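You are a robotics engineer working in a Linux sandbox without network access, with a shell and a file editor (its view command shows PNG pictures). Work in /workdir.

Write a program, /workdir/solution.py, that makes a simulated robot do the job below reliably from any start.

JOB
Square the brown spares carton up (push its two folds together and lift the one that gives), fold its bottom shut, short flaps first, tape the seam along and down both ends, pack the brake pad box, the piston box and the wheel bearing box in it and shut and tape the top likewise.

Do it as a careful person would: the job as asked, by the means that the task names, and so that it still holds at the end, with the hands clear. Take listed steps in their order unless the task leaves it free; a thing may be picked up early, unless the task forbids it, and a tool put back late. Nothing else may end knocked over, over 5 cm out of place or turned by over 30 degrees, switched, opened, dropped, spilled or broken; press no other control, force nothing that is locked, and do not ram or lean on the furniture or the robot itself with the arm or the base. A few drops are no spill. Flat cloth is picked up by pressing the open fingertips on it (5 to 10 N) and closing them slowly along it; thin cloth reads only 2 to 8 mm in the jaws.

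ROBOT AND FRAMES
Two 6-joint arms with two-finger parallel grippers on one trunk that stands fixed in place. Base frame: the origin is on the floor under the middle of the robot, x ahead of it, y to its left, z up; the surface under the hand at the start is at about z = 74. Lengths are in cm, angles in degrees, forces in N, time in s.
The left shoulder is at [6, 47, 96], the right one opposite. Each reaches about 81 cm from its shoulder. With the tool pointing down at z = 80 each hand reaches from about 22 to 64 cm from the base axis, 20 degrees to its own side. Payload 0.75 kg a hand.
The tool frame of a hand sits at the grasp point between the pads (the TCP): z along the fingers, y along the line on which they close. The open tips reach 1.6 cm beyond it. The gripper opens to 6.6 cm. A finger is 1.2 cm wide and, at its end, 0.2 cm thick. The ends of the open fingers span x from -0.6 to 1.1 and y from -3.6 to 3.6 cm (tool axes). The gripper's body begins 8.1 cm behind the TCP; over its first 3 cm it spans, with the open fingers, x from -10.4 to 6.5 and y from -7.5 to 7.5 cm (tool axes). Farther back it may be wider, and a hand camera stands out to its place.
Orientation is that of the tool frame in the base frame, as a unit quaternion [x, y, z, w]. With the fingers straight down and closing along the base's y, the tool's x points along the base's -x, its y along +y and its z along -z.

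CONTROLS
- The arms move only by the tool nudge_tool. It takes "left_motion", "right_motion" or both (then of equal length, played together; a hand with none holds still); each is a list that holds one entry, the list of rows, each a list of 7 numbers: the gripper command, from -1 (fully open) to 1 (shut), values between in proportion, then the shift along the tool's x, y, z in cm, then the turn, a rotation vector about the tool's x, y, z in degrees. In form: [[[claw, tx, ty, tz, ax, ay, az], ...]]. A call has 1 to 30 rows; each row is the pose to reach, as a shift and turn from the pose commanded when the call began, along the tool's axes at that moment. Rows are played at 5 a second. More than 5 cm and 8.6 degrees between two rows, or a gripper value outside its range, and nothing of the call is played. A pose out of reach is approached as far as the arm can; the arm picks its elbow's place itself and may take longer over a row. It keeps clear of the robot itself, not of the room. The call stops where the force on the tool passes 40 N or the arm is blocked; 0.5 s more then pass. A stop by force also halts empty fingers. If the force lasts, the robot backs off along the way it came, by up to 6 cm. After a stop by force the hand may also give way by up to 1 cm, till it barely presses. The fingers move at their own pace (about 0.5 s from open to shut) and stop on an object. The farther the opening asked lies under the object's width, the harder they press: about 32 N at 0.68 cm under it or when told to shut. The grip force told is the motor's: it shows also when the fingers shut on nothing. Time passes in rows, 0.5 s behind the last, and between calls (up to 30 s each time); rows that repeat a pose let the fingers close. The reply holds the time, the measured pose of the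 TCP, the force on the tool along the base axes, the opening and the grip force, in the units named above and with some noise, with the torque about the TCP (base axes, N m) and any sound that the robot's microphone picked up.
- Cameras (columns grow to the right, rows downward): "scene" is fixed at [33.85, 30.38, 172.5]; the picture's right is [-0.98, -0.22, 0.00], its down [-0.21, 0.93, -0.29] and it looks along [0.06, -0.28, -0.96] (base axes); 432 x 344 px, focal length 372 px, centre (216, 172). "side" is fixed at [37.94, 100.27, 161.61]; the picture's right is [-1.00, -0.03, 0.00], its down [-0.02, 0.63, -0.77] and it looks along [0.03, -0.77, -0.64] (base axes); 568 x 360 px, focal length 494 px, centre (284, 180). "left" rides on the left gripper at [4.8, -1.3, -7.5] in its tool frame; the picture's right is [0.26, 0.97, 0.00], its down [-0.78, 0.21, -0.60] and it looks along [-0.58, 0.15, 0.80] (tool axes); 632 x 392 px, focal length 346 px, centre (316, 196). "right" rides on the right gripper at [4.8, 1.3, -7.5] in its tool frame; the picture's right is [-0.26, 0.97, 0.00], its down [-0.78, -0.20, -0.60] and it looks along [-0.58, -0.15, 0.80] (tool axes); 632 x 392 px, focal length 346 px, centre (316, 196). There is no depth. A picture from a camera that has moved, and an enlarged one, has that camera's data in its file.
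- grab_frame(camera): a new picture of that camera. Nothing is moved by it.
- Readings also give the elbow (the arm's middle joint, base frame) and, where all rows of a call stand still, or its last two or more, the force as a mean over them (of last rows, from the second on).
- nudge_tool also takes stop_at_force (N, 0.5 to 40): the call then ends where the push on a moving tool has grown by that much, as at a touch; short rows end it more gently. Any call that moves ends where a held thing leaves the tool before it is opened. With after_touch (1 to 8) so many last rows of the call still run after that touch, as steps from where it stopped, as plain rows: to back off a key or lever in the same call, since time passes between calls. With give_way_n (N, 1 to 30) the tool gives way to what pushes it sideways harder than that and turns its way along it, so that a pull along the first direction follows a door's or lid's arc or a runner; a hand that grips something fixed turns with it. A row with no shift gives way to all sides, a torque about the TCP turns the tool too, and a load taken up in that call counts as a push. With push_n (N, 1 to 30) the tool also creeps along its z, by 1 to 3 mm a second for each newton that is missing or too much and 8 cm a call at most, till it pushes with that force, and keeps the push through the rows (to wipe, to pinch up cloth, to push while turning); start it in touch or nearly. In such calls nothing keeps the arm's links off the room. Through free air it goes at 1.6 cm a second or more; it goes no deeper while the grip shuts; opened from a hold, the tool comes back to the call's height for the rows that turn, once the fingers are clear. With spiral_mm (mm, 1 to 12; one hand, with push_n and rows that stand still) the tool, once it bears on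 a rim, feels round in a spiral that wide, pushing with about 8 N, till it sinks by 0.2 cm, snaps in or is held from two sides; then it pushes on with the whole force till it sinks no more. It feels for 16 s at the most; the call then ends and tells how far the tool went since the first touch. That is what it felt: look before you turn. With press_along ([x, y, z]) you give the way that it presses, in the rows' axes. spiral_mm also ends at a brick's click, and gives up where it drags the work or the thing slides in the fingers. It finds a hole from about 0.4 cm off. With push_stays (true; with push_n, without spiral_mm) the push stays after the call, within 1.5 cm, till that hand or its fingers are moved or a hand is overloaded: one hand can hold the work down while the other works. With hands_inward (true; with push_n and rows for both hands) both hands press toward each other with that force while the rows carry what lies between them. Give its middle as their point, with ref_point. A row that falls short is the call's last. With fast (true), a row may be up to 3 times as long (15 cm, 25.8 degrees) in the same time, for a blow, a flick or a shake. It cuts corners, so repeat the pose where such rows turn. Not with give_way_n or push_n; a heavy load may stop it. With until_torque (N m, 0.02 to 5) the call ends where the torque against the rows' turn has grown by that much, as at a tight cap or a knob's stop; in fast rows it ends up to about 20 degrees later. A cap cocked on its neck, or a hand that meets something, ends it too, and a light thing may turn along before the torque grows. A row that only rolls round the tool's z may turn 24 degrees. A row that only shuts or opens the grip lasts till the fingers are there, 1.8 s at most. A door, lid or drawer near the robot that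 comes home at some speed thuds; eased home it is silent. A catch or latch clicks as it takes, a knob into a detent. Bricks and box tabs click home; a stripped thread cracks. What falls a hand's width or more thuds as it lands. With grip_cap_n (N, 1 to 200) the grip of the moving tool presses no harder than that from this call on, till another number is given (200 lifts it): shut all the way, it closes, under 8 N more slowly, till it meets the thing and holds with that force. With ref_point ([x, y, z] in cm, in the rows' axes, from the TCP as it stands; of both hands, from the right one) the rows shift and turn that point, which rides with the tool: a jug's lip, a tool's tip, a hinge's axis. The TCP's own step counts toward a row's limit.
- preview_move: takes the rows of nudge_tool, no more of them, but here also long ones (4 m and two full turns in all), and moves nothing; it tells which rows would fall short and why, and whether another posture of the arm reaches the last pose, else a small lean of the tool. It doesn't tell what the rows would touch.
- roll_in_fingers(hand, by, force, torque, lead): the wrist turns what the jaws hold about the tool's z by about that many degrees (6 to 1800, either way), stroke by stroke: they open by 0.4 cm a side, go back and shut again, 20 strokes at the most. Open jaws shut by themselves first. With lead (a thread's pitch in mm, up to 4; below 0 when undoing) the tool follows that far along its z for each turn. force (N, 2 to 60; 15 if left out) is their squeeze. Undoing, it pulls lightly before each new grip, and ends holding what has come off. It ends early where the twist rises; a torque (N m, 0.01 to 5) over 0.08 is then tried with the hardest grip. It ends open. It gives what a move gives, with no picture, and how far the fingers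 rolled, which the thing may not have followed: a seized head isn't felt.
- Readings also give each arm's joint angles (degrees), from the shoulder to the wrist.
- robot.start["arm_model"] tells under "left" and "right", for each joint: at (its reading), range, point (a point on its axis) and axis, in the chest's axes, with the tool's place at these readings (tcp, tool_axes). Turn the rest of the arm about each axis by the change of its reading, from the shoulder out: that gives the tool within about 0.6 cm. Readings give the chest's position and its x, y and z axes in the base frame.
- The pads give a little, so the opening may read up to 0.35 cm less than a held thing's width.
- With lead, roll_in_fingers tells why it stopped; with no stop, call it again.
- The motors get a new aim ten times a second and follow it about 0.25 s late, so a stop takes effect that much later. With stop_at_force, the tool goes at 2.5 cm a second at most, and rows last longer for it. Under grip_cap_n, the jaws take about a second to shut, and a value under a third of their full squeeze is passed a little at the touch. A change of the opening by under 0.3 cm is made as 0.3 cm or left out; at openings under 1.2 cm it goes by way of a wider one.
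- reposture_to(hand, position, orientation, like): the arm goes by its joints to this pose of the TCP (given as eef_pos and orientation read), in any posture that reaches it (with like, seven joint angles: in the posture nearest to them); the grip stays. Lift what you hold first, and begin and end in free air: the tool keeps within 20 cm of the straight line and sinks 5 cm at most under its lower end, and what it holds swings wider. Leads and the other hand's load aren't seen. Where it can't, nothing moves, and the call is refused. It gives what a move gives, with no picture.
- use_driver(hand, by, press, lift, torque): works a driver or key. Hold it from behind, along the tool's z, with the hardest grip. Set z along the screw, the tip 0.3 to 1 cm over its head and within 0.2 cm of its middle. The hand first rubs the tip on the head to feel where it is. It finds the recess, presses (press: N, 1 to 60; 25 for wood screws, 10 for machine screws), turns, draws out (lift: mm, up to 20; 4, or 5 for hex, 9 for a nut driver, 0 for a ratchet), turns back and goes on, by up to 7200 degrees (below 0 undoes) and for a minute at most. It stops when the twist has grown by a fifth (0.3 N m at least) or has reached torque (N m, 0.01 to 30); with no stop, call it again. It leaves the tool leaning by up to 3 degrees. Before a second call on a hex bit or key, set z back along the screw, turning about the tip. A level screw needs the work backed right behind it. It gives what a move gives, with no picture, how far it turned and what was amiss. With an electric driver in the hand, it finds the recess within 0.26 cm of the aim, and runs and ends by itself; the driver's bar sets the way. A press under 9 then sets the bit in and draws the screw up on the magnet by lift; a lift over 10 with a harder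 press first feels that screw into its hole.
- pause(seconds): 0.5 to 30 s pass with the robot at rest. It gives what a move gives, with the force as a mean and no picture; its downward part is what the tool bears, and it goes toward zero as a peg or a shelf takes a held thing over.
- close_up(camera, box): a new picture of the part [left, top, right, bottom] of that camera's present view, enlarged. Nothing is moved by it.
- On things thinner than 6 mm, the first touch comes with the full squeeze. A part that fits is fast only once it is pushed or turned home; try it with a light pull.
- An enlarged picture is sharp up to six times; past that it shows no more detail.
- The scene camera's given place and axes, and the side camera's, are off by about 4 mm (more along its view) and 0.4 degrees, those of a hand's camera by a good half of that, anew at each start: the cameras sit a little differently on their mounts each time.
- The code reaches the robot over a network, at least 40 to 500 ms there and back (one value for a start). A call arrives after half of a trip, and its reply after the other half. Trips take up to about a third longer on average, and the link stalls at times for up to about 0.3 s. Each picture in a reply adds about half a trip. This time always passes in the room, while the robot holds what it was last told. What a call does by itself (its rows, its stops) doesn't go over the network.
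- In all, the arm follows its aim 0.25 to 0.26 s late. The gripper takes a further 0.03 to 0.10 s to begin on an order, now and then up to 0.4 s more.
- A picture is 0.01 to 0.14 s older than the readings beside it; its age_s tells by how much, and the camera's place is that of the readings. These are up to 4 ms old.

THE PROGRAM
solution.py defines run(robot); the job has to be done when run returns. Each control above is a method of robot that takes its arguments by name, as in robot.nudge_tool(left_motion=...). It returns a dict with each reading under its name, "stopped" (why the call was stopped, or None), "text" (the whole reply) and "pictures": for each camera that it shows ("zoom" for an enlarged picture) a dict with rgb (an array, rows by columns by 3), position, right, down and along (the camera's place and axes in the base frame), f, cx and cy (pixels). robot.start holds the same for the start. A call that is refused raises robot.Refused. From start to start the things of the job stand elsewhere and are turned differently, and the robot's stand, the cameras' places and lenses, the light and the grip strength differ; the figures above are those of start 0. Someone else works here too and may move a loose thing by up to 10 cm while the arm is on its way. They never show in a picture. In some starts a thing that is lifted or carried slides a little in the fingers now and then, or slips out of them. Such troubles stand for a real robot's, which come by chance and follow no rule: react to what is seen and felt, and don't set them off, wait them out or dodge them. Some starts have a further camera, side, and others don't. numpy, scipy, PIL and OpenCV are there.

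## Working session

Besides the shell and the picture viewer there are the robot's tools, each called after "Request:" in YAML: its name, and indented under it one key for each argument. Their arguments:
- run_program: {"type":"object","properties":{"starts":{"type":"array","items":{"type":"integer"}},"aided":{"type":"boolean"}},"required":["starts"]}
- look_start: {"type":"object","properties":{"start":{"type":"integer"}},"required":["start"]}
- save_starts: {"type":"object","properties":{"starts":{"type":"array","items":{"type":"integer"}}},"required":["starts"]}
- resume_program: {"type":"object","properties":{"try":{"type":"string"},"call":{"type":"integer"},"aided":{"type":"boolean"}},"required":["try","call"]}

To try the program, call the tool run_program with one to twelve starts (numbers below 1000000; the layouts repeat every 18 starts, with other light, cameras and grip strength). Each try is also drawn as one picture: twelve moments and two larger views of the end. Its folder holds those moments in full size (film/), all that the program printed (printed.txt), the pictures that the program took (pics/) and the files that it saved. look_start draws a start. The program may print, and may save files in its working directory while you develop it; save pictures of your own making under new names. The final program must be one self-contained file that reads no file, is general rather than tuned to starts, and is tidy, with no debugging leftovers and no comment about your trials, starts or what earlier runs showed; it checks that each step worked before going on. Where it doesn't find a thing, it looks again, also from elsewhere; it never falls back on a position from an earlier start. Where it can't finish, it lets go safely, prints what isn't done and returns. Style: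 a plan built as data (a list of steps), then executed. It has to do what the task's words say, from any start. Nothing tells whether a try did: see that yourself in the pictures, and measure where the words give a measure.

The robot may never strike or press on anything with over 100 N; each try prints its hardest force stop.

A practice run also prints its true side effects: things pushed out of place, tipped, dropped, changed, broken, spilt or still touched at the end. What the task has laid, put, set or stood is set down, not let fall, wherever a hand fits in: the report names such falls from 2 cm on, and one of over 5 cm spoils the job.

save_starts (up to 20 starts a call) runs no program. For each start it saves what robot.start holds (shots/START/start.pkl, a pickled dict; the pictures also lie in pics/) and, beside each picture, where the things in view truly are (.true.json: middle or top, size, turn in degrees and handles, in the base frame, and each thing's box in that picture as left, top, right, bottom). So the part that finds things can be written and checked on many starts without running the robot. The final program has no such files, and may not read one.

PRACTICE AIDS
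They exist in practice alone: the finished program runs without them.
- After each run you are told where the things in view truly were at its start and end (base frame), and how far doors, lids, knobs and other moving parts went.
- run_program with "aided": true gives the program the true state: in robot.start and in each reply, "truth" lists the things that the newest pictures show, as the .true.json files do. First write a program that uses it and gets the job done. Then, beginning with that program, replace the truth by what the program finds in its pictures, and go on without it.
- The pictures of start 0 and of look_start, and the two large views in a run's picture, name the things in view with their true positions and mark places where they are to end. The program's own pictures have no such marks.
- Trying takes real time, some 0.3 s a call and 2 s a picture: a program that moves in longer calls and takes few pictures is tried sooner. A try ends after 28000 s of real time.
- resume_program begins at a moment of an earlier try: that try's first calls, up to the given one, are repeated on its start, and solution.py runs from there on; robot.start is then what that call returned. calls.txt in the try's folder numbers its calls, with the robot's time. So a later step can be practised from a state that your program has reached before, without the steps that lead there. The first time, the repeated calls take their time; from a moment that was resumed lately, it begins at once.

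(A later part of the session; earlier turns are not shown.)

```bash
cd /workdir && cat src/j_job.py
```

```text
# --------------------------------------------------------------------------- the job
FLAT_PLACE, TAPE_PLACE, PACK_PLACE = (spot_at(x, y, direction, LEVEL) for x, y, direction in
                                      ((40.5, -9.5, -90), (41, -16, -99), (40.5, 0.5, -90)))
WORK_PLACE = [Block(vec(41, -12, LEVEL), np.eye(3), vec(14, 23.5, 9)), Block(vec(41, 19, LEVEL), np.eye(3), vec(5.5, 8, 9))]
# Where the hand goes in the carton with each box: its place, direction and lean, and how it takes the box.
Slot = namedtuple('Slot', 'along across direction lean first_lean ahead depth on')
SLOTS = {BRAKE: Slot(-5, 3.1, 126, 32, 26, 2.2, -0.15, None), PISTON: Slot(5.5, 2.7, 47, 27, 27, 0.8, 0, None),
         BEARING: Slot(-5, 3.1, 126, 32, 32, 1.7, 0.3, BRAKE)}
FLOOR, LOWEST = 0.75, 5.4                   # heights of the carton's inner floor, and of the TCP as deep as the hand fits in


def gap_between(points, blocks):
    """The least level distance of the points from the blocks."""
    return min((np.linalg.norm(np.maximum(np.abs((points - middle) @ axes) - half, 0), axis=1).min()
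                for middle, axes, half in blocks), default=np.inf)


def footprint(spot, size):
    return spot.holds([np.mgrid[-0.5:0.5:5j, -0.5:0.5:3j, 0:1:2j].reshape(3, -1).T * size])[0]


class Job(Watcher):
    """The steps of the job. Each looks first, does what is still to do, and checks the result."""

    def __init__(self, robot):
        super().__init__(robot)
        self.fold_push = 15                 # N; more after a try in which the fold did not give

    def both(self, stages, **options):
        self.move({hand: [stage[hand] for stage in stages] for hand in HANDS}, **options)

    def ready_both(self, stages):
        self.get_ready({hand: [stage[hand] for stage in stages] for hand in HANDS}, CARTON)
        self.confirm(self.carton, *HANDS)

    @property
    def body(self):
        """The middle of the standing carton's walls."""
        return self.carton.spot.raised(MIDDLES[self.carton.form.stance])

    # ------------------------------------------------------------------ moving the carton
    def bring(self, goal):
        for _ in range(4):
            self.see(self.carton)
            if self.carton.spot.near(goal, 2.5, 6):
                return
            if self.carton.form.stance == LYING:
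                self.drag(goal)
            elif self.carton.form.stance == BOTTOM_UP:
                self.carry(goal, self.carton.form, (MIDDLES[BOTTOM_UP],) * 2, lift=1.5)
            else:
                self.carry(goal, self.carton.form, (6.5, 6.5), lean=65)
        raise Trouble('the carton could not be brought to its place')

    def drag(self, goal):
        """Slides the flat carton over the table under the right fingertips."""
        start = self.carton.spot
        come = [on_flat(start, 13 + 7 * sin(self.carton.form.wall)), on_flat(start, 1), on_flat(start), on_flat(start, push=8)]
        slide = [on_flat(start.toward(goal, share), push=8) for share in (0.25, 0.5, 0.75, 1)]
        leave = [on_flat(goal), on_flat(goal, 5 + 15 * sin(self.carton.form.wall))]
        self.get_ready({'right': come + slide + leave}, CARTON)
        self.confirm(self.carton, 'right')
        self.move({'right': come[1:]}, speed=1.2, hold=2)
        self.move({'right': slide}, speed=1, spin=3, hold=2)
        self.move({'right': leave}, speed=1.2)
        self.put(self.carton, goal)

    def carry(self, goal, form, heights, rolls=(0, 0), lift=0, lean=86):
        """Takes the carton between both hands to the goal, rolling it about its length on the way."""
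        start = self.carton.spot

        def at(share, up, gap=0, push=6):
            height, roll = (a + share * (b - a) for a, b in (heights, rolls))
            return between_hands(start.toward(goal, share), height + up, roll, gap, push, lean)

        take = [at(0, 0, 3.5, 0), at(0, 0, 1, 0), at(0, 0, 0, 0), at(0, 0)]
        bring = [at(share, lift) for share in np.linspace(0, 1, 7)]
        leave = [at(1, 0.1), at(1, 0.1, 0, 0), at(1, 0.1, 3.5, 0)]
        self.ready_both(take + bring + leave)
        self.both(take[1:], speed=0.7, hold=3)
        self.both(bring, speed=1.5, spin=5)
        self.put(self.carton, goal, form)
        self.both(leave[:1], speed=0.8, hold=1)
        self.both(leave[1:], speed=0.8)

    def square(self):
        """Opens the flat carton by its two folds, and creases it past square so that it stays open."""
        self.see(self.carton)
        if self.carton.form.wall >= SQUARE:
            return
        self.clear_work_place()
        self.bring(FLAT_PLACE)
        hinge = self.lift_fold()
        self.both([past_square(hinge, 0)], spin=3)
        self.mark('pin')
        self.both([past_square(hinge, angle) for angle in (5, 10, 20, 30, 37, 43)], speed=1, hold=3)
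        self.mark('past')
        self.both([past_square(hinge, angle, 1) for angle in (35, 25, 15, 5, 0)], speed=1.5)
        self.move({'left': [Way(hinge.at(-25.3, 0, 1.5), at=LEAD)]}, speed=1.5)
        self.move({'right': [Way(hinge.at(up=18), at=LEAD)]}, speed=1)
        self.put(self.carton, Spot(hinge.at(-9.2), hinge.along), Form(LYING, 80))
        self.locate(self.carton)
        if self.carton.form.wall < SQUARE:
            raise Trouble('the carton has not stayed square')

    def lift_fold(self):
        """Pushes the folds together and lifts the right one till the short walls stand. Returns the foot of the right wall."""
        spot, wall = self.carton.spot, self.carton.form.wall
        front, wall = Spot(spot.at(-7.5 * cos(wall)), spot.along), max(FLAT, wall - 6)

        def pushing(angle, share=1):
            return at_folds(front, angle, share * np.interp(angle, [8, 16, 30, 40, 88], [self.fold_push, 11, 8, 6, 1]))

        come = [at_folds(front, wall, 0, gap, lift) for gap, lift in ((2, 4), (1.3, 0.5), (0.6, 0.1), (0.4, 0))]
        middle = max(30, wall + 15)
        begin, rise = ([pushing(angle) for angle in np.linspace(*ends, 7)[1:]] for ends in ((wall + 6, middle), (middle, 88)))
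        self.ready_both(come + begin + rise)
        self.both(come[1:2], speed=1.2)
        self.both(come[2:], speed=0.4)
        self.both([pushing(wall, share) for share in np.linspace(0.1, 1, 10)], hold=1)
        self.mark('push')
        self.both([pushing(wall + 3), pushing(wall + 6)], speed=0.2)
        self.mark('give')
        self.both(begin, speed=0.6)
        self.mark('mid')
        left, right = (self.arms[hand].point(LEAD) for hand in HANDS)
        if not -2.5 < np.linalg.norm(right - left) - np.linalg.norm(begin[-1]['right'].p - begin[-1]['left'].p) < 1:
            self.fold_push += 3
            self.both([pushing(wall + 6, 0.4), pushing(wall, 0.1), *come[1::-1]], speed=0.6)
            raise Trouble('the fold has not given')
        self.both(rise, speed=0.8)
        self.mark('risen')
        return Spot(vec(*self.arms['left'].point(LEAD)[:2], LEVEL) + 21.3 * front.along, front.along)

    def stand_up(self):
        self.see(self.carton)
        if self.carton.form.stance == LYING:
            self.carry(PACK_PLACE, Form(BOTTOM_UP), (7.7, MIDDLES[BOTTOM_UP]), (0, 90), lift=5.5)
            self.locate(self.carton)

    def turn_over(self):
        self.see(self.carton)
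        if self.carton.form.stance == BOTTOM_UP:
            self.carry(PACK_PLACE, Form(UPRIGHT), (8.9, 8.9), (-90, 90), lift=4.5)
            self.locate(self.carton)

    # ------------------------------------------------------------------ folding
    def fold(self):
        """Folds the short flaps in, and the long ones over them."""
        self.see(self.carton)
        for flaps, crease in (('shorts', self.crease_shorts), ('front', partial(self.crease, -1)), ('back', partial(self.crease, 1))):
            if not getattr(self.carton.form, flaps):
                self.bring(PACK_PLACE)
                crease()
                if not self.rule_out(self.locate(self.carton), **{flaps: 0}):
                    self.reshape(**{flaps: 0})
                    raise Trouble('the flaps have not stayed folded')

    def reshape(self, **angles):
        self.put(self.carton, self.carton.spot, self.carton.form._replace(**angles))

    def crease_shorts(self):
        """Folds both short flaps in at once under spread fingertips, which keep the carton square."""
        at = partial(on_short_flaps, self.body, 0)
        come = [at(0, 5.5, 4.5), at(0, 5.5, 1.5), at(0, 5.5)]
        crease = [at(angle, reach, 0, 15 / reach) for angle, reach in
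                  ((5, 5.5), (20, 5.5), (35, 5.5), (50, 5.2), (65, 4.7), (80, 4.3), (95, 4), (105, 4))]
        leave = [at(90, 4), at(65, 4, 1), at(45, 3, 2), at(90, -4, 4.5)]
        self.ready_both(come + crease + leave)
        self.both(come[1:2], speed=0.8)
        self.both(come[2:] + crease[:2], speed=0.3)
        self.mark('shorts20')
        self.both(crease[2:], speed=0.6, hold=5)
        self.mark('shorts')
        self.both(leave, speed=1.2)
        self.reshape(wall=90, shorts=PRESSED)

    def crease(self, flap):
        """Holds the short flaps down and creases one long flap over them."""
        at, shorts = partial(on_short_flaps, self.body, flap), self.carton.form.shorts
        come = [at(90, -4, 4), at(shorts, 3.3, 1.5), at(shorts + 5, 3.3), at(92, 2.8, 0, 4)]
        down = partial(at, 100, 2.5, 0, 6)
        crease = [down(roll) for roll in range(0, 81, 10)] + [down(80, gap) for gap in (6.2, 5.7, 5.2, 4.8, 4.4)]
        leave = [down(80, 5.5), down(80), down(40), down(), at(90, 2.5, 1.5), at(90, -4, 3.5)]
        self.ready_both(come + crease + leave)
        self.both(come[1:], speed=0.7)
        self.mark('astride')
        self.both(crease, speed=0.8, spin=5, hold=3)
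        self.both(leave, speed=1.2)
        self.reshape(shorts=85, **{'front' if flap < 0 else 'back': CREASED})

    def shut_flaps(self):
        """Presses both long flaps flat at once; the left hand stays to hold them."""
        body = self.body

        def at(angle, lift=0, push=0):
            (left, down), (right, force) = (on_long_flap(body, flap, along, 5.5, angle, lift, push) for flap, along in ((-1, 0), (1, 3)))
            return {'left': holding(body)._replace(p=left, force=down), 'right': Way(right, leaning(-body.along, 45), SHUT, force, PAD)}

        come = [at(25, 4), at(28, 0.8)]
        press = [at(angle, 0, push) for angle, push in ((31, 0.5), (40, 1.3), (52, 2.3), (65, 3.3), (78, 4), (90, 5))]
        hold = [holding(body, lift=0.5, push=3), holding(body, push=8), holding(body)]
        leave = [at(90, lift)['right'] for lift in (0, 3, 8)]
        self.ready_both(come + press + [{'left': left, 'right': right} for left, right in zip(hold, leave)])
        self.both(come[1:], speed=1.2)
        self.both(press, speed=0.6)
        self.mark('pressed')
        self.move({'left': hold}, speed=0.6, hold=1)
        self.move({'right': leave}, speed=1.5)
        self.reshape(front=90, back=90)
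        if not self.shows_shut(self.end_views()):
            raise Trouble('the flaps are not held shut')

    def shows_shut(self, views):
        views = self.locate(self.carton, views)
        return self.carton.form.front == 90 and all(self.rule_out(views, back=angle) for angle in (CREASED, PRESSED))

    def end_views(self):
        """Low pictures of the carton's ends by the hands that are free."""
        body = self.body
        return [view for hand, side in SIDES.items() for view in self.views_from(
            hand, (self.viewpoint(hand, body.at(-side * far, -aside, up), body.at(-side * 7, 0, 4), spin)
                   for far, aside, up in ((32, 6, 22), (28, 8, 26), (24, 8, 28)) for spin in (0, 40, -40)))]

    # ------------------------------------------------------------------ taping
    def tape(self):
        """Lays one strip up one end, along the seam and down the other end."""
        if self.carton.form.back == 90 and self.tape_shows():
            return
        self.see(self.gun)
        self.bring(TAPE_PLACE)
        self.shut_flaps()
        self.take_gun()
        self.start_strip()
        self.end_strip()
        self.return_gun()
        self.move({'left': [holding(self.body, -2, 0.5, 0, 0), holding(self.body, -2, 0, 9, 0)]}, speed=1.5)
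        if not self.tape_shows():
            raise Trouble('the tape does not hold the seam and both ends')

    def roller(self, *place, **options):
        return with_roller(self.arms['right'].hold, self.body, *place, **options)

    def take_gun(self):
        """Lifts the gun by its handle, so that it swings down in the fingers and hangs from them."""
        arm, at = self.arms['right'], partial(on_gun, self.gun.spot, GRIP)
        come = [at(0, 4, 7)._replace(claw=OPEN), at(0, 4, 0.2)]
        rise = [at(tilt, 4 + tilt / 2, 0.2) for tilt in (10, 20, 30, 40, 50, 58)] + [at(58, 34, 6)]
        self.get_ready({'right': come + rise}, GUN)
        self.confirm(self.gun, 'right')
        self.grasp('right', self.gun, self.gun.spot, come[1], 2.1, 200)
        arm.load = GUN_MASS / 2, np.zeros(3)
        self.move({'right': rise}, speed=1.8)
        arm.hold = arm.hold.moved(0, 0, 95 - arm.hold.pivot).moved(-0.2, 1, 0)
        self.see_gun()
        if arm.hold.pivot < PIVOT - 3:
            self.move({'right': [at(58, 34 + PIVOT - arm.hold.pivot, 6)]}, spin=2, hold=2)
            arm.hold = arm.hold.moved(0, 0, PIVOT - arm.hold.pivot)
            self.see_gun()

    def see_gun(self):
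        arm = self.arms['right']
        self.see_hold('right')
        arm.load = GUN_MASS, arm.hold.points(GUN_MIDDLE)

    def return_gun(self):
        """Stands the gun on its nose and lays it down; it creeps back as it sinks, to where it lay."""
        arm = self.arms['right']
        at = partial(on_gun, self.gun.spot._replace(middle=self.gun.spot.at(1.5)), -arm.hold.origin @ arm.hold.axes)
        lean = arm.hold.pivot - 64
        self.move({'right': [at(64, lean, 7), at(64, lean, 1)]}, speed=2, spin=4)
        arm.load = GUN_MASS / 2, np.zeros(3)
        self.move({'right': [at(tilt, 4 + (lean - 4) * tilt / 64, 0.2) for tilt in (55, 45, 35, 25, 15, 6, 0)]}, speed=1.5)
        self.release('right', self.gun.spot, at(0, 4, 8))

    def start_strip(self):
        """Sticks the tape to the left end and rolls it up and along the seam."""
        roller, hold = self.roller, partial(holding, self.body)
        self.move({'right': [roller(26, 0, 20, across=7), roller(15, 3, 35, across=9), roller(0, 3, 45, across=11),
                             roller(-14, 3, 45, across=9), roller(-15.5, 2, 38)]})
        self.see_gun()
        self.move({'right': [roller(-14.2, -1, 28), roller(-13.2, -5.2, 15)]}, speed=1.5)
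        self.settle('right')
        self.mark('wall')
        self.heard = ''
        self.move({'right': [roller(-11.85, -5.2, 15, (push, 0)) for push in (0, 4, 7.5)]}, speed=0.4, hold=4)
        self.mark('stick')
        self.move({'right': [roller(-11.85, -4, 17, (6.5, 1.5)), roller(-11.85, -1.6, 22, (5.5, 1.5))]}, speed=0.4)
        self.mark('up')
        self.move({'right': [roller(-11.85, -0.3, 24, (3.5, 1.5)), roller(-11.6, 0.8, 24, (2.5, 0.5)), roller(-10.6, 1, 24, (2, -1)),
                             roller(-9, 1, 24, (1.5, -2.5))]}, speed=0.3)
        self.mark('edge')
        self.check_tape()
        self.move({'left': [Way(None), hold(0, 0.5, 0.8, 0), hold(0, -6.2, 0.8, 0), hold(0, -6.2, 0, 11)]}, speed=1)
        self.move({'right': [roller(along, 1, slant, (3.5, -7)) for along, slant in ((-8, 24), (0, 27), (8, 34))]}, speed=0.6)
        self.mark('top')
        self.check_tape()

    def check_tape(self):
        if 'rip' not in self.heard or 'snap' in self.heard:
            raise Trouble('the tape has torn' if 'snap' in self.heard else 'the tape has not stuck')

    def end_strip(self):
        """Rolls the tape over the right edge and down that end, and cuts it there."""
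        roller, hold = self.roller, partial(holding, self.body)
        self.move({'left': [hold(0, -6.2, 0, 0), hold(0, -6.2, 1, 0), hold(-2, 0.5, 1, 0), hold(-2, 0.5)]}, speed=1)
        self.move({'right': [roller(9.5, 1, 40, (3.5, -7)), roller(11, 1, 44, (2.5, -3)), roller(13.2, 1, 48, (1, 0)),
                             roller(13.2, -0.8, 54)]}, speed=0.4, spin=2)
        self.mark('off')
        self.settle('right')
        self.move({'right': [roller(11.85, -1.3, 54), roller(11.85, -1.3, 54, (-5, -1))]}, speed=0.4, hold=2)
        self.mark('over')
        self.heard, depth, arm = '', 4, self.arms['right']
        for slant in (54, 50, 44, 38, 30):
            self.move({'right': [roller(11.85, -depth, slant, (-5, -1.5))]}, speed=0.4, spin=2)
            self.mark(f'down{slant}')
            if 'snap' in self.heard:
                break
            depth += np.clip(arm.point(arm.at)[2] - self.body.at(up=5.25 - 5.5)[2], 0, 1.5)
        self.move({'right': [roller(11.85, -depth, slant), roller(14.5, -depth + 0.5, slant), roller(19, 1, 25)]}, speed=1)

    def tape_shows(self):
        """Looks at both ends of the carton. Tells whether its flaps are shut under a strip that runs down each end."""
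        views = self.end_views()
        shut = self.shows_shut(views)
        body, contrasts = self.body, []
        for view in views:
            points = vec(*[[body.at(-view.arm.side * along, across, up) for across in (-1.7, -0.9, 0.9, 1.7, -3.4, 3.4)]
                           for along, up in [*np.linspace((0, 5.3), (10, 5.3), 11), *np.linspace((10.9, 4.3), (10.9, 0.6), 5)]])
            strength = cv2.remap(cv2.blur(view.tints[1], (3, 3)), np.float32(view.pixels(points)), None, cv2.INTER_LINEAR)
            contrasts += list(strength[:, :4].max(1) / (strength[:, 4:].mean(1) + 0.01))
        self.last_shares = contrasts
        return shut and len(views) == 2 and min(contrasts) > 1.25

    # ------------------------------------------------------------------ boxes
    def grasp(self, hand, thing, spot, way, width, squeeze):
        arm = self.arms[hand]
        self.move({hand: [way]}, speed=1.5)
        self.move({hand: [Way(None, claw=SHUT)]}, hold=5, grip_cap_n=squeeze)
        if abs(self.width(hand) - width) > 0.6:
            raise Trouble(f'the fingers have not closed on the {thing.name}')
        p, R = arm.pose
        middle = R.T @ (spot.middle - p)
        arm.hold = Hold(thing, middle * (1, 0, 1), leaning(X, heading((-R[2, 2], -R[2, 0]))).T)
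        del self.blocks[thing.name]

    def release(self, hand, spot, away, claw=OPEN):
        arm = self.arms[hand]
        thing, arm.hold, arm.load = arm.hold.thing, None, None
        self.move({hand: [Way(None, claw=claw)]}, hold=4)
        self.put(thing, spot)
        self.move({hand: [away._replace(claw=claw)]}, speed=1.5)

    def pick(self, hand, box, spot, ways):
        self.get_ready({hand: ways}, box.name)
        self.confirm(box, hand)
        self.grasp(hand, box, spot, ways[1], box.form[1], 15)
        self.move({hand: ways[2:]}, speed=1.5)

    def set_down(self, hand, spot):
        """Sets the held box on the table, level."""
        arm = self.arms[hand]

        def at(lift):
            R = spot.axes @ arm.hold.axes.T
            return Way(spot.at(up=lift) - R @ arm.hold.origin, R)

        self.get_ready({hand: [at(5), at(0)]}, 'table')
        with suppress(Trouble):
            self.see_hold(hand)
        down = at(-0.05)
        self.move({hand: [at(1.5), down]}, speed=1, hold=1)
        self.release(hand, spot, Way(down.p - 6 * down.R[:, 2] + Z))

    def can(self, hand, ways, *skip):
        with suppress(NoRoom):
            return self.posture_for(hand, ways, skip, 3) is not None
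        return False

    def into_carton(self, box, spot, height=LOWEST):
        slot = SLOTS[box.name]
        R = leaning(about_z(slot.direction) @ spot.along, slot.lean)
        return [Way(spot.at(slot.along, slot.across, up), R) for up in (19 + box.form[2], height)]

    def packing_grasps(self, box, spot, carton):
        """Hands and ways that take a box standing at the spot as its place in the carton needs."""
        slot, grasps, blocks = SLOTS[box.name], [], self.blocks
        self.blocks = {**blocks, CARTON: blocks_round(carton, Carton.shape_of(Form(UPRIGHT)))}
        for hand in HANDS:
            for way in (1, -1):
                end = Spot(spot.middle, way * spot.along)
                ways = on_box(end, slot.first_lean, min(slot.ahead, box.form[0] / 4), box.form[2] - slot.depth)
                if self.can(hand, ways, box.name) and self.can(hand, self.into_carton(box, carton), CARTON, *BOXES):
                    grasps.append((hand, end, ways))
        self.blocks = blocks
        return grasps

    def in_the_way(self, spot, size, more=0):
        track = [block for share in (0, 0.33, 0.67, 1)
                 for block in blocks_round(self.carton.spot.toward(FLAT_PLACE, share), [np.vstack(self.carton.shape)])]
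        return gap_between(footprint(spot, size), WORK_PLACE + track) < 0.5 + more

    def clear_work_place(self):
        """Sets aside the boxes that stand where the carton and the hands have to go."""
        boxes = sorted((self.things[name] for name in BOXES), key=lambda box: -box.spot.middle[1])
        for box in boxes:
            if self.in_the_way(box.spot, box.form):
                self.see(box)
                if not self.set_aside(box) and not (self.set_aside(box, anywhere=True) and self.set_aside(box)):
                    raise Trouble(f'there is no way to set the {box.name} aside')

    def set_aside(self, box, anywhere=False):
        """Moves a box to the nearest free spot from which it can be packed: outside the work place, or anywhere.
        Tells whether there was one."""
        height = max(2.3, box.form[2] - 1.2)
        ends = [Spot(box.spot.middle, way * box.spot.along) for way in (1, -1)]
        grasps = [(hand, end, lean, ways) for tilt in (0, -9, 9, -17, 17) for lean in (20, 35, 5, 48) for hand in HANDS for end in ends
                  if self.can(hand, ways := on_box(end, lean, 0, height, tilt), box.name)]
        for spot in self.free_spots(box) if grasps else []:
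            if (anywhere or not self.in_the_way(spot, box.form, 1)) and self.packing_grasps(box, spot, PACK_PLACE):
                for hand, end, lean, ways in grasps:
                    if self.can(hand, on_box(spot, lean, 0, height), box.name):
                        self.pick(hand, box, end, ways)
                        self.set_down(hand, spot)
                        self.locate(box)
                        return True
        return False

    def free_spots(self, box):
        """Spots of the table with room for a box, the nearest and roomiest first."""
        others = [block for name, blocks in self.blocks.items() if name not in ('table', 'platform', box.name) for block in blocks]
        places = sorted(((x, y) for x in range(24, 65, 2) for y in range(-40, 60, 2)),
                        key=lambda place: np.linalg.norm(place - box.spot.middle[:2]))
        for room in (3, 1.5):
            for x, y in places:
                for direction in (-30, 0, -60, 30, -90, 60):
                    spot = spot_at(x, y, direction, LEVEL)
                    points = footprint(spot, box.form)
                    if gap_between(points, others) > room and self.table_round(points) > room:
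                        yield spot

    def pack(self, name):
        box, slot = self.things[name], SLOTS[name]
        self.bring(PACK_PLACE)
        if not box.fresh and self.lies_in_carton(box):
            return
        self.see(box)
        if not self.packing_grasps(box, box.spot, self.carton.spot):
            self.set_aside(box, anywhere=True)
        grasps = self.packing_grasps(box, box.spot, self.carton.spot)
        if not grasps:
            raise Trouble(f'the {name} cannot be taken as the carton needs')
        hand, end, ways = grasps[0]
        arm = self.arms[hand]
        self.pick(hand, box, end, ways)
        self.get_ready({hand: self.into_carton(box, self.carton.spot)}, CARTON, 'table')
        slide, _, swing = self.see_hold(hand)
        if abs(slide) > 1 or abs(swing) > 12:
            raise Trouble(f'the {name} has slid in the fingers')
        below = -(arm.hold.points(box.shape[0]) @ arm.pose_of(arm.aim)[1].T)[:, 2].min()
        floor = FLOOR + (self.things[slot.on].form[2] if slot.on else 0)
        above, down = self.into_carton(box, self.carton.spot, max(LOWEST, floor + below))
        self.move({hand: [down]}, speed=1.2, hold=2)
        self.release(hand, self.carton.spot, above, max(OPEN, claw_for(self.width(hand) + 1)))
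        del self.blocks[name]
        if not self.lies_in_carton(box):
            raise Trouble(f'the {name} does not show in the carton')

    def lies_in_carton(self, box):
        views = self.locate(self.carton)
        inside = self.carton.spot.holds([CORNERS * (10, 7, 4) + 5 * Z])
        return max((likeness(view, box.colours)[cover(view, inside) > 0] > 0.5).sum() for view in views) > 400

    # ------------------------------------------------------------------ ending
    def withdraw(self):
        for hand in HANDS:
            self.stand_back(hand)

    def recover(self):
        """Puts down what the hands hold, and takes them away from the work."""
        for thing in self.things.values():
            thing.fresh = False
        for hand in reversed(HANDS):
            arm = self.arms[hand]
            if arm.hold and self.width(hand) < 1:
                self.put(arm.hold.thing, arm.hold.thing.spot)
                arm.hold = arm.load = None
            if arm.hold:
                self.move({hand: [Way(arm.pose_of(arm.aim)[0] + 5 * Z)]}, speed=1)
                self.return_gun() if arm.hold.thing is self.gun else self.set_down(hand, arm.hold.thing.spot)
        self.move({hand: [Way(None)] for hand in HANDS}, hold=1)
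        for hand, arm in self.arms.items():
            p, R = arm.pose_of(arm.aim)
            if self.gauge(hand)(arm.aim) < 2:
                with suppress(NoRoom):
                    self.move({hand: [Way(p - 4 * R[:, 2] + Z)]}, speed=1)
```

```bash
cd /workdir && cat src/a_geom.py src/b_arm.py src/c_room.py
```

```text
import math
import re
from collections import namedtuple
from contextlib import suppress
from functools import cached_property, lru_cache, partial

import cv2
import numpy as np
from scipy.optimize import minimize
from scipy.sparse import coo_matrix
from scipy.sparse.csgraph import connected_components, dijkstra
from scipy.spatial.transform import Rotation

# --------------------------------------------------------------------------- geometry
X, Y, Z = np.eye(3)


class Trouble(Exception):
    """A step could not be done."""


class NoRoom(Trouble):
    """A planned move is out of reach or blocked; nothing has moved."""


def vec(*values):
    return np.array(values, float)


def unit(v):
    return np.asarray(v, float) / np.linalg.norm(v)


def cross(a, b):
    return np.array([a[1] * b[2] - a[2] * b[1], a[2] * b[0] - a[0] * b[2], a[0] * b[1] - a[1] * b[0]])


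def sin(degrees):
    return math.sin(math.radians(degrees))


def cos(degrees):
    return math.cos(math.radians(degrees))


def heading(v):
    return math.degrees(math.atan2(v[1], v[0]))


def wrap(degrees, period=360):
    return (degrees + period / 2) % period - period / 2


def turn(axis, degrees):
    return cv2.Rodrigues(unit(axis) * math.radians(degrees))[0]


def turn_by(vector):
    """Rotation matrix of a rotation vector in degrees."""
    return cv2.Rodrigues(np.radians(np.asarray(vector, float)))[0]


def turn_of(R):
    """Rotation vector, in degrees, of a rotation matrix."""
    return np.degrees(Rotation.from_matrix(R).as_rotvec())


def about_y(degrees):
    c, s = cos(degrees), sin(degrees)
    return np.array([[c, 0, s], [0, 1, 0], [-s, 0, c]])


def about_z(degrees):
    c, s = cos(degrees), sin(degrees)
    return np.array([[c, -s, 0], [s, c, 0], [0, 0, 1]])


def frame(z, x=None, y=None):
    """Axes with the given z, and with x or y as near as can be to the given one."""
    z = unit(z)
    if x is None:
        x = cross(y, z)
    x = unit(x - z * (x @ z))
    return np.column_stack([x, cross(z, x), z])


def leaning(toward, degrees):
    """Tool axes: fingers down, their tips ahead by that angle, the hand camera behind them."""
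    toward = unit(toward)
    return frame(toward * sin(degrees) - Z * cos(degrees), x=-toward * cos(degrees) - Z * sin(degrees))


class Spot(namedtuple('Spot', 'middle along')):
    """A place with a level direction."""

    @property
    def across(self):
        return cross(Z, self.along)

    @property
    def axes(self):
        return np.column_stack([self.along, self.across, Z])

    def at(self, along=0, across=0, up=0):
        return self.middle + self.axes @ (along, across, up)

    def holds(self, hulls):
        return [self.middle + hull @ self.axes.T for hull in hulls]

    def raised(self, up):
        return Spot(self.at(up=up), self.along)

    def toward(self, other, share):
        return Spot(self.middle + share * (other.middle - self.middle),
                    about_z(share * wrap(heading(other.along) - heading(self.along))) @ self.along)

    def near(self, other, distance, degrees):
        return (np.linalg.norm((self.middle - other.middle)[:2]) < distance
                and abs(wrap(heading(self.along) - heading(other.along))) < degrees)


def spot_at(x, y, direction, z):
    return Spot(vec(x, y, z), vec(cos(direction), sin(direction), 0))

# --------------------------------------------------------------------------- arms
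HANDS = ('left', 'right')
SIDES = {'left': 1, 'right': -1}
OTHER = {'left': 'right', 'right': 'left'}
OPEN, SHUT = -1.0, 1.0
TIP = vec(0.5, 0, 1.7)                      # middle of the shut fingertips, in tool axes
LIMITS = vec((-175, 175), (-104, 70), (20, 178), (-175, 175), (-105, 126), (-175, 175))
UPPER_ARM, FOREARM, WRIST = vec(6, 0, 30), 30.0, 20.0
SAG = vec(0, 0.16, 0.145, 0.7, 0.2, 0)      # degrees that each joint gives per N m of the arm's weight
GIVE = vec(0.9, 0.38, 0.29, 0.72, 0.45, 3)  # degrees that each joint gives per N m from outside
STICK = vec(0.16, 0.22, 0.43, 0.16, 0.22, 0.08)
STICK_PER_LOAD = vec(0, 0.085, 0, 0, 0, 0)

# A waypoint: the point `at` of the tool goes to p, with the tool's axes R, pressing there with `force`.
Way = namedtuple('Way', 'p R claw force at', defaults=(None, None, None, None))


class Arm:
    """Kinematics of one arm, and the commands that bring its soft joints to a true pose."""

    def __init__(self, name, shoulder):
        self.name, self.shoulder = name, shoulder
        self.side = SIDES[name]
        self.offset = np.zeros(6)           # true joint angles less the readings
        self.shift = np.zeros(3)            # true place of the shoulder less the given one
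        self.mount = np.zeros(6)            # the hand camera's error on its mount: turn and shift
        self.lean = np.zeros(6)             # the side from which each joint's friction was taken up
        self.trim = np.zeros(6)
        self.force = np.zeros(3)
        self.at = np.zeros(3)
        self.hold = None                    # what is held, and how
        self.load = None                    # the mass that the hand bears, and its middle in tool axes
        self.claw = OPEN
        self.read = self.aim = self.sent = None

    def links(self, q):
        """Joint axes, points on them, the TCP and the tool's axes."""
        s = -self.side
        waist = about_z(s * q[0])
        shoulder = self.shoulder + self.shift
        elbow = shoulder + waist @ about_y(q[1]) @ UPPER_ARM
        fore = waist @ about_y(q[1] + q[2])
        wrist = elbow + FOREARM * fore[:, 2]
        rolled = fore @ about_z(s * q[3])
        R = rolled @ about_y(q[4]) @ about_z(s * q[5])
        axes = np.array([s * Z, waist[:, 1], waist[:, 1], s * fore[:, 2], rolled[:, 1], s * R[:, 2]])
        points = np.array([shoulder, shoulder, elbow, wrist, wrist, wrist])
        return axes, points, wrist + WRIST * R[:, 2], R

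    def pose_of(self, q):
        return self.links(q)[2:]

    def postures(self, p, R):
        """The joint angles that reach a pose, whatever their limits."""
        s = -self.side
        w = p - WRIST * R[:, 2] - self.shoulder - self.shift
        a, d = np.linalg.norm(UPPER_ARM), np.linalg.norm(w)
        if not 5 < d < a + FOREARM - 0.01:
            return []
        crank = math.degrees(math.atan2(UPPER_ARM[0], UPPER_ARM[2]))
        bend = math.degrees(math.acos((d * d - a * a - FOREARM ** 2) / (2 * a * FOREARM)))
        rise = math.degrees(math.atan2(math.hypot(w[0], w[1]), w[2])
                            - math.acos((d * d + a * a - FOREARM ** 2) / (2 * a * d)))
        M = (about_z(heading(w)) @ about_y(rise + bend)).T @ R
        pitch = math.degrees(math.acos(min(1.0, max(-1.0, M[2, 2]))))
        return [vec(s * heading(w), rise - crank, bend + crank, s * heading(k * M[:, 2]), k * pitch,
                    s * heading((-k * M[2, 0], k * M[2, 1]))) for k in (1, -1)]

    def nearest(self, p, R, q):
        options = [q + wrap(other - q) for other in self.postures(p, R)]
        return min(options, key=lambda other: np.abs(other - q).sum()) if options else None

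    def room(self, q):
        """Degrees left before the nearest joint limit."""
        q = q - self.offset
        return min(np.min(q - LIMITS[:, 0]), np.min(LIMITS[:, 1] - q))

    @property
    def joints(self):
        return self.read + self.offset

    @property
    def pose(self):
        return self.pose_of(self.joints)

    def point(self, at):
        p, R = self.pose
        return p + R @ at

    def command_for(self, q, lean, force, at):
        """The pose to command so that the arm comes to rest at the true joint angles q."""
        axes, points, p, R = self.links(q)

        def torques(place, push):
            return np.einsum('ij,ij->i', axes, np.cross(place - points, push)) / 100

        elbow, wrist = points[2], points[3]
        weight = np.zeros(6)
        for joints, mass, middle in ((2, 0.8, 0.3 * self.shoulder + 0.7 * elbow), (3, 0.73, 0.4 * elbow + 0.6 * wrist),
                                     (5, 0.12, wrist + 4 * R[:, 2]), (6, 0.6, wrist + R @ vec(-1, 0, 9.5))):
            weight[:joints] += torques(middle, -9.81 * mass * Z)[:joints]
        outside = torques(p + R @ at, -force)
        if self.load:
            outside += torques(p + R @ self.load[1], -9.81 * self.load[0] * Z)
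        stick = STICK + STICK_PER_LOAD * np.abs(weight + outside)
        p, R = self.pose_of(q - self.offset - SAG * weight - GIVE * outside + lean * stick + self.trim)
        return p - self.shift, R


class Rig:
    """Both arms: turns waypoints into calls and keeps the books on what was commanded."""

    def __init__(self, robot):
        self.robot, self.heard = robot, ''
        self.arms = {hand: Arm(hand, vec(6, 47 * side, 96)) for hand, side in SIDES.items()}
        self.take(robot.start)
        for arm in self.arms.values():
            self.resync(arm)

    def take(self, reply):
        self.reply = reply
        self.heard += str(reply.get('heard') or '')
        for hand, arm in self.arms.items():
            angles = reply[hand + '_joint angles']
            rough = vec(*angles[:2], *angles[3:])
            p, R = self.read_pose(hand)
            exact = arm.nearest(p + arm.shift, R, rough)
            arm.read = exact if exact is not None and np.abs(exact - rough).max() < 0.6 else rough
        return reply

    def read_pose(self, hand):
        return vec(*self.reply[hand + '_eef_pos']), Rotation.from_quat(self.reply[hand + '_orientation']).as_matrix()

    def resync(self, arm):
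        arm.sent, arm.aim = self.read_pose(arm.name), arm.joints
        arm.trim, arm.lean, arm.force = np.zeros(6), np.zeros(6), np.zeros(3)

    def width(self, hand):
        return self.reply[hand + '_gripper_width']

    def rows_through(self, paths, speed, spin, begin=None):
        """For each hand the rows (joints, claw, force, at) through its waypoints; the hands keep in step."""
        rows = {hand: [] for hand in paths}
        now = {hand: (arm.aim if begin is None else begin, arm.claw, arm.force, arm.at)
               for hand, arm in self.arms.items() if hand in paths}
        for leg in range(max(map(len, paths.values()))):
            legs, count = {}, 1
            for hand, ways in paths.items():
                way = ways[leg] if leg < len(ways) else Way(None, force=now[hand][2], at=now[hand][3])
                at = np.zeros(3) if way.at is None else way.at
                p, R = self.arms[hand].pose_of(now[hand][0])
                start = p + R @ at
                shift = np.zeros(3) if way.p is None else way.p - start
                twist = np.zeros(3) if way.R is None else turn_of(way.R @ R.T)
                travel = np.linalg.norm(shift) + np.linalg.norm(at) * math.radians(np.linalg.norm(twist))
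                count = max(count, math.ceil(travel / speed), math.ceil(np.linalg.norm(twist) / spin))
                legs[hand] = way, at, start, R, shift, twist
            for hand, (way, at, start, R, shift, twist) in legs.items():
                arm, (q, claw, force, _) = self.arms[hand], now[hand]
                claw = claw if way.claw is None else way.claw
                goal = np.zeros(3) if way.force is None else way.force
                for k in np.arange(1, count + 1) / count:
                    axes = turn_by(k * twist) @ R
                    q = arm.nearest(start + k * shift - axes @ at, axes, q)
                    if q is None or arm.room(q) < 1.5:
                        raise NoRoom(f'the {hand} arm cannot reach {np.round(start + k * shift)}')
                    rows[hand].append((q, claw, force + k * (goal - force), at))
                now[hand] = rows[hand][-1]
        return rows

    def move(self, paths, speed=3.0, spin=6.0, hold=0, **options):
        """Moves the hands through their waypoints, in cm and degrees a row."""
        rows = self.rows_through(paths, speed, spin)
        self.play({hand: steps + steps[-1:] * hold for hand, steps in rows.items()}, **options)

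    def glide(self, hand, goals, step=4.0):
        """Turns the joints evenly from goal to goal, which is safe where the wrist passes through straight."""
        arm, rows = self.arms[hand], []
        q = arm.aim
        for goal in np.atleast_2d(goals):
            count = max(1, math.ceil(np.abs(goal - q).max() / step))
            rows += [(q + k / count * (goal - q), arm.claw, np.zeros(3), np.zeros(3)) for k in range(1, count + 1)]
            q = goal
        self.play({hand: rows})

    def play(self, rows, **options):
        poses = {}
        for hand, steps in rows.items():
            arm, poses[hand] = self.arms[hand], []
            for q, claw, force, at in steps:
                arm.lean = np.clip(arm.lean + (q - arm.aim) / 0.08, -1, 1)
                arm.aim, arm.claw, arm.force, arm.at = q, claw, force, at
                poses[hand].append((*arm.command_for(q, arm.lean, force, at), claw))
        self.send(poses, **options)

    def send(self, poses, **options):
        """Sends commanded poses, split where a step would be too long for one row."""
        steps, last = [], {hand: self.arms[hand].sent for hand in poses}
        for row in zip(*poses.values()):
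            goal = dict(zip(poses, row))
            twist = {hand: turn_of(goal[hand][1] @ last[hand][1].T) for hand in goal}
            count = math.ceil(max(max(np.linalg.norm(goal[hand][0] - last[hand][0]) / 4.8,
                                      np.linalg.norm(twist[hand]) / 8.3, 0.1) for hand in goal))
            for k in np.arange(1, count + 1) / count:
                steps.append({hand: (last[hand][0] + k * (p - last[hand][0]), turn_by(k * twist[hand]) @ last[hand][1], claw)
                              for hand, (p, _, claw) in goal.items()})
            last = goal
        for first in range(0, len(steps), 30):
            batch, motion = steps[first:first + 30], {}
            for hand in poses:
                p0, R0 = self.arms[hand].sent
                motion[hand + '_motion'] = [[[float(v) for v in (claw, *R0.T @ (p - p0), *turn_of(R0.T @ R))]
                                             for p, R, claw in (step[hand] for step in batch)]]
                self.arms[hand].sent = batch[-1][hand][:2]
            reply = self.take(self.robot.nudge_tool(**motion, **options))
            if 'thing left' in str(reply['stopped']) and not any(self.arms[hand].hold for hand in poses):
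                return self.go_on(steps[first + int(re.search(r'row (\d+)', reply['text'])[1]) - 1:], options)
            if reply['stopped'] or 'out of reach' in reply['text']:
                for hand in HANDS if reply['stopped'] else poses:
                    self.resync(self.arms[hand])
                raise Trouble(f"a move ended early: {reply['stopped'] or 'out of reach'}")

    def go_on(self, steps, options):
        """Takes up a move that was stopped because something that both fingers merely touched has left them."""
        poses = {hand: [step.get(hand, (*arm.sent, arm.claw)) for step in steps] for hand, arm in self.arms.items()}
        for hand, arm in self.arms.items():
            arm.sent = self.read_pose(hand)
        self.send(poses, **options)

    def settle(self, *hands, within=0.15, tries=3):
        """Trims the commands of hands in free air until they stand where they were sent."""
        for _ in range(tries):
            rows = {}
            for hand in hands:
                arm = self.arms[hand]
                p, R = arm.pose_of(arm.aim)
                if np.linalg.norm(p + R @ arm.at - arm.point(arm.at)) > within:
                    miss = arm.aim - arm.joints
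                    onward = miss * arm.lean > 0
                    arm.trim = arm.trim + np.where(onward, 0.8, 0.5) * miss
                    arm.lean = np.where(np.abs(miss) > 0.1, np.sign(miss), arm.lean)
                    rows[hand] = [(arm.aim, arm.claw, arm.force, arm.at)]
            if not rows:
                return
            self.play(rows)

    def swing(self, hand, q):
        """Takes an arm by its joints to the true joint angles q."""
        arm = self.arms[hand]
        arm.trim, arm.force, arm.at = np.zeros(6), np.zeros(3), np.zeros(3)
        arm.lean = np.clip((q - arm.aim) / 0.08, -1, 1)
        p, R = arm.command_for(q, arm.lean, arm.force, arm.at)
        like = [float(v) for v in (*q[:2], 0, *q[2:])]
        reply = self.take(self.robot.reposture_to(hand=hand, position=p.tolist(), like=like,
                                                  orientation=Rotation.from_matrix(R).as_quat().tolist()))
        arm.sent, arm.aim = (p, R), q
        if reply['stopped'] or np.abs(arm.joints - q).max() > 8:
            self.resync(arm)
            raise Trouble(f'the {hand} arm did not reach its posture')


# --------------------------------------------------------------------------- keeping clear
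Block = namedtuple('Block', 'middle axes half')
CORNERS = vec(*[(x, y, z) for x in (-1, 1) for y in (-1, 1) for z in (-1, 1)])
HAND_BALLS = vec(*[(0, y, -8.4, 2.3) for y in (-5.6, -2.8, 0, 2.8, 5.6)], (5, -1.5, -8, 1.8), (5, 1.5, -8, 1.8),
                 (-8.8, 0, -11.2, 3.2), (-5.5, 0, -11.5, 3), (0, 0, -12, 3.5), (0, 0, -16, 3.5), (0, 0, -20, 3.7))
FINGER_BALLS = vec((0.5, 0.1, 1.2, 0.55), (0.3, 0.4, -0.3, 1.0), (0.1, 0.9, -2.2, 1.6), (0, 1.3, -4.8, 2.4))
JOINT_COST = vec(1, 1, 0.8, 0.4, 0.5, 0.3)


def hulls_of(blocks, more=0):
    return [middle + CORNERS * (half + more) @ axes.T for middle, axes, half in blocks]


def claw_for(gap):
    return 1 - gap / 3.3


def balls_of(arm, q, claw):
    """Middles and radii of balls that cover the hand, what it holds and the forearm."""
    _, points, p, R = arm.links(q)
    finger = FINGER_BALLS + (0, 1.65 * (1 - claw), 0, 0)
    balls = np.vstack([finger, finger * (1, -1, 1, 1), HAND_BALLS, *([arm.hold.balls] if arm.hold else [])])
    fore = points[2] + np.linspace(0, 0.85, 6)[:, None] * (points[3] - points[2])
    return np.vstack([p + balls[:, :3] @ R.T, fore]), np.r_[balls[:, 3], [3.6] * 6]


def between(these, those):
    """The gap between two sets of balls."""
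    return (np.linalg.norm(these[0][:, None] - those[0], axis=2) - these[1][:, None] - those[1]).min()


class Mover(Rig):
    """Moves the arms round the things in the room."""

    def __init__(self, robot):
        super().__init__(robot)
        self.blocks = {'table': [Block(vec(50, 0, 44), np.eye(3), vec(80, 150, 30))],
                       'platform': [Block(vec(-3, 0, 63), np.eye(3), vec(22, 90, 20.5))]}
        self.dice = np.random.default_rng(0)

    def gauge(self, hand, skip=(), claw=None):
        """A function that tells how far an arm, at given joint angles, is from everything else."""
        arm, other = self.arms[hand], self.arms[OTHER[hand]]
        middle, axes, half = map(np.array, zip(*[block for name, blocks in self.blocks.items() if name not in skip
                                                 for block in blocks]))
        others = balls_of(other, other.aim, other.claw)

        def clearance(q):
            points, radii = balls_of(arm, q, arm.claw if claw is None else claw)
            out = np.abs((points - middle[:, None]) @ axes) - half[:, None]
            gap = (np.linalg.norm(np.maximum(out, 0), axis=2) + np.minimum(out.max(2), 0) - radii).min()
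            return gap if other.name in skip else min(gap, between((points, radii), others) - 1)
        return clearance

    def route(self, hand, goal, margin=2.0):
        """Joint angles to pass on a free way to the goal."""
        arm, clearance = self.arms[hand], self.gauge(hand)
        ends = [(q, clearance(q)) for q in (arm.aim, goal)]

        def free(q):
            need = min(margin, *(gap - 0.15 + 0.08 * np.abs((q - end) * JOINT_COST).max() for end, gap in ends))
            return clearance(q) > need

        def free_between(a, b):
            count = math.ceil(np.abs((b - a) * JOINT_COST).max() / 1.2) + 1
            return all(free(a + k / count * (b - a)) for k in self.dice.permutation(count))

        nodes = [arm.aim, goal]
        for q in (arm.aim, goal):
            p, R = arm.pose_of(q)
            for back, up in ((0, 5), (0, 12), (0, 22), (5, 0), (5, 10)):
                near = arm.nearest(p - back * R[:, 2] + up * Z, R, q)
                if near is not None and arm.room(near) > 3 and free(near):
                    nodes.append(near)
        blocked, known = set(), set()
        for spread in (15, 25, 35, 50):
            for share in self.dice.random(60):
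                q = arm.aim + share * (goal - arm.aim) + spread * self.dice.normal(size=6) - vec(0, 15, 0, 0, 0, 0)
                if arm.room(q) > 5 and arm.links(q)[1][3, 0] > 14 and free(q):
                    nodes.append(q)
            cost = 8 + np.linalg.norm((np.array(nodes)[:, None] - nodes) * JOINT_COST, axis=2)
            while True:
                for a, b in blocked:
                    cost[a, b] = cost[b, a] = 0
                before, path = dijkstra(cost, indices=0, return_predecessors=True)[1], [1]
                while path[-1] > 0:
                    path.append(before[path[-1]])
                if path[-1] < 0:
                    break
                for a, b in zip(path, path[1:]):
                    if (a, b) not in known:
                        (known if free_between(nodes[a], nodes[b]) else blocked).add((a, b))
                    if (a, b) in blocked:
                        break
                else:
                    return [nodes[k] for k in path[-2::-1]]
        raise NoRoom(f'no free way for the {hand} arm')

    def travel(self, hand, goal, claw=None):
        """Takes an arm through free air to the given joint angles."""
        arm = self.arms[hand]
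        arm.claw = arm.claw if claw is None else claw
        for _ in range(3):
            self.glide(hand, self.route(hand, goal), 3.0 if arm.hold else 5.0)
            if np.abs(arm.joints - goal).max() < 8:
                return
            self.resync(arm)
        raise Trouble(f'the {hand} arm did not reach its posture')

    def posture_for(self, hand, ways, skip=(), room=0):
        """The joint angles at the first waypoint from which the arm gets best through all of them."""
        arm, first, options = self.arms[hand], ways[0], []
        clearance = self.gauge(hand, (*skip, *HANDS), first.claw)
        for q in arm.postures(first.p - (0 if first.at is None else first.R @ first.at), first.R):
            try:
                path = np.array([q] + [row[0] for row in self.rows_through({hand: ways}, 2, 6, q)[hand]])
            except NoRoom:
                continue
            left, jump = min(map(arm.room, path)), np.abs(np.diff(path, axis=0)).max()
            if left > room and jump < 25 and min(map(clearance, path)) > -0.5:
                options.append((np.abs((q - arm.aim) * JOINT_COST).sum() + 30 * (max(0, 12 - left) + max(0, jump - 12)), q))
        if not options:
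            raise NoRoom(f'the {hand} arm has no room at {np.round(first.p)}')
        return min(options, key=lambda option: option[0])[1]

    def get_ready(self, paths, *skip):
        """Takes each hand to its first waypoint, in a posture that suits the rest."""
        goals = {hand: self.posture_for(hand, ways, skip) for hand, ways in paths.items()}
        self.make_way(*next(iter(goals.items())))
        for hand, ways in paths.items():
            self.travel(hand, goals[hand], ways[0].claw)
        self.settle(*paths)

    def make_way(self, hand, goal):
        """Draws the other hand back if it is idle and near the given joint angles of this one."""
        arm, other = self.arms[hand], self.arms[OTHER[hand]]
        if not other.force.any() and between(balls_of(arm, goal, OPEN), balls_of(other, other.aim, other.claw)) < 8:
            self.stand_back(other.name)

    def stand_back(self, hand):
        self.travel(hand, self.posture_for(hand, [Way(vec(32, 30 * SIDES[hand], 104), leaning(X, 15))]))
```

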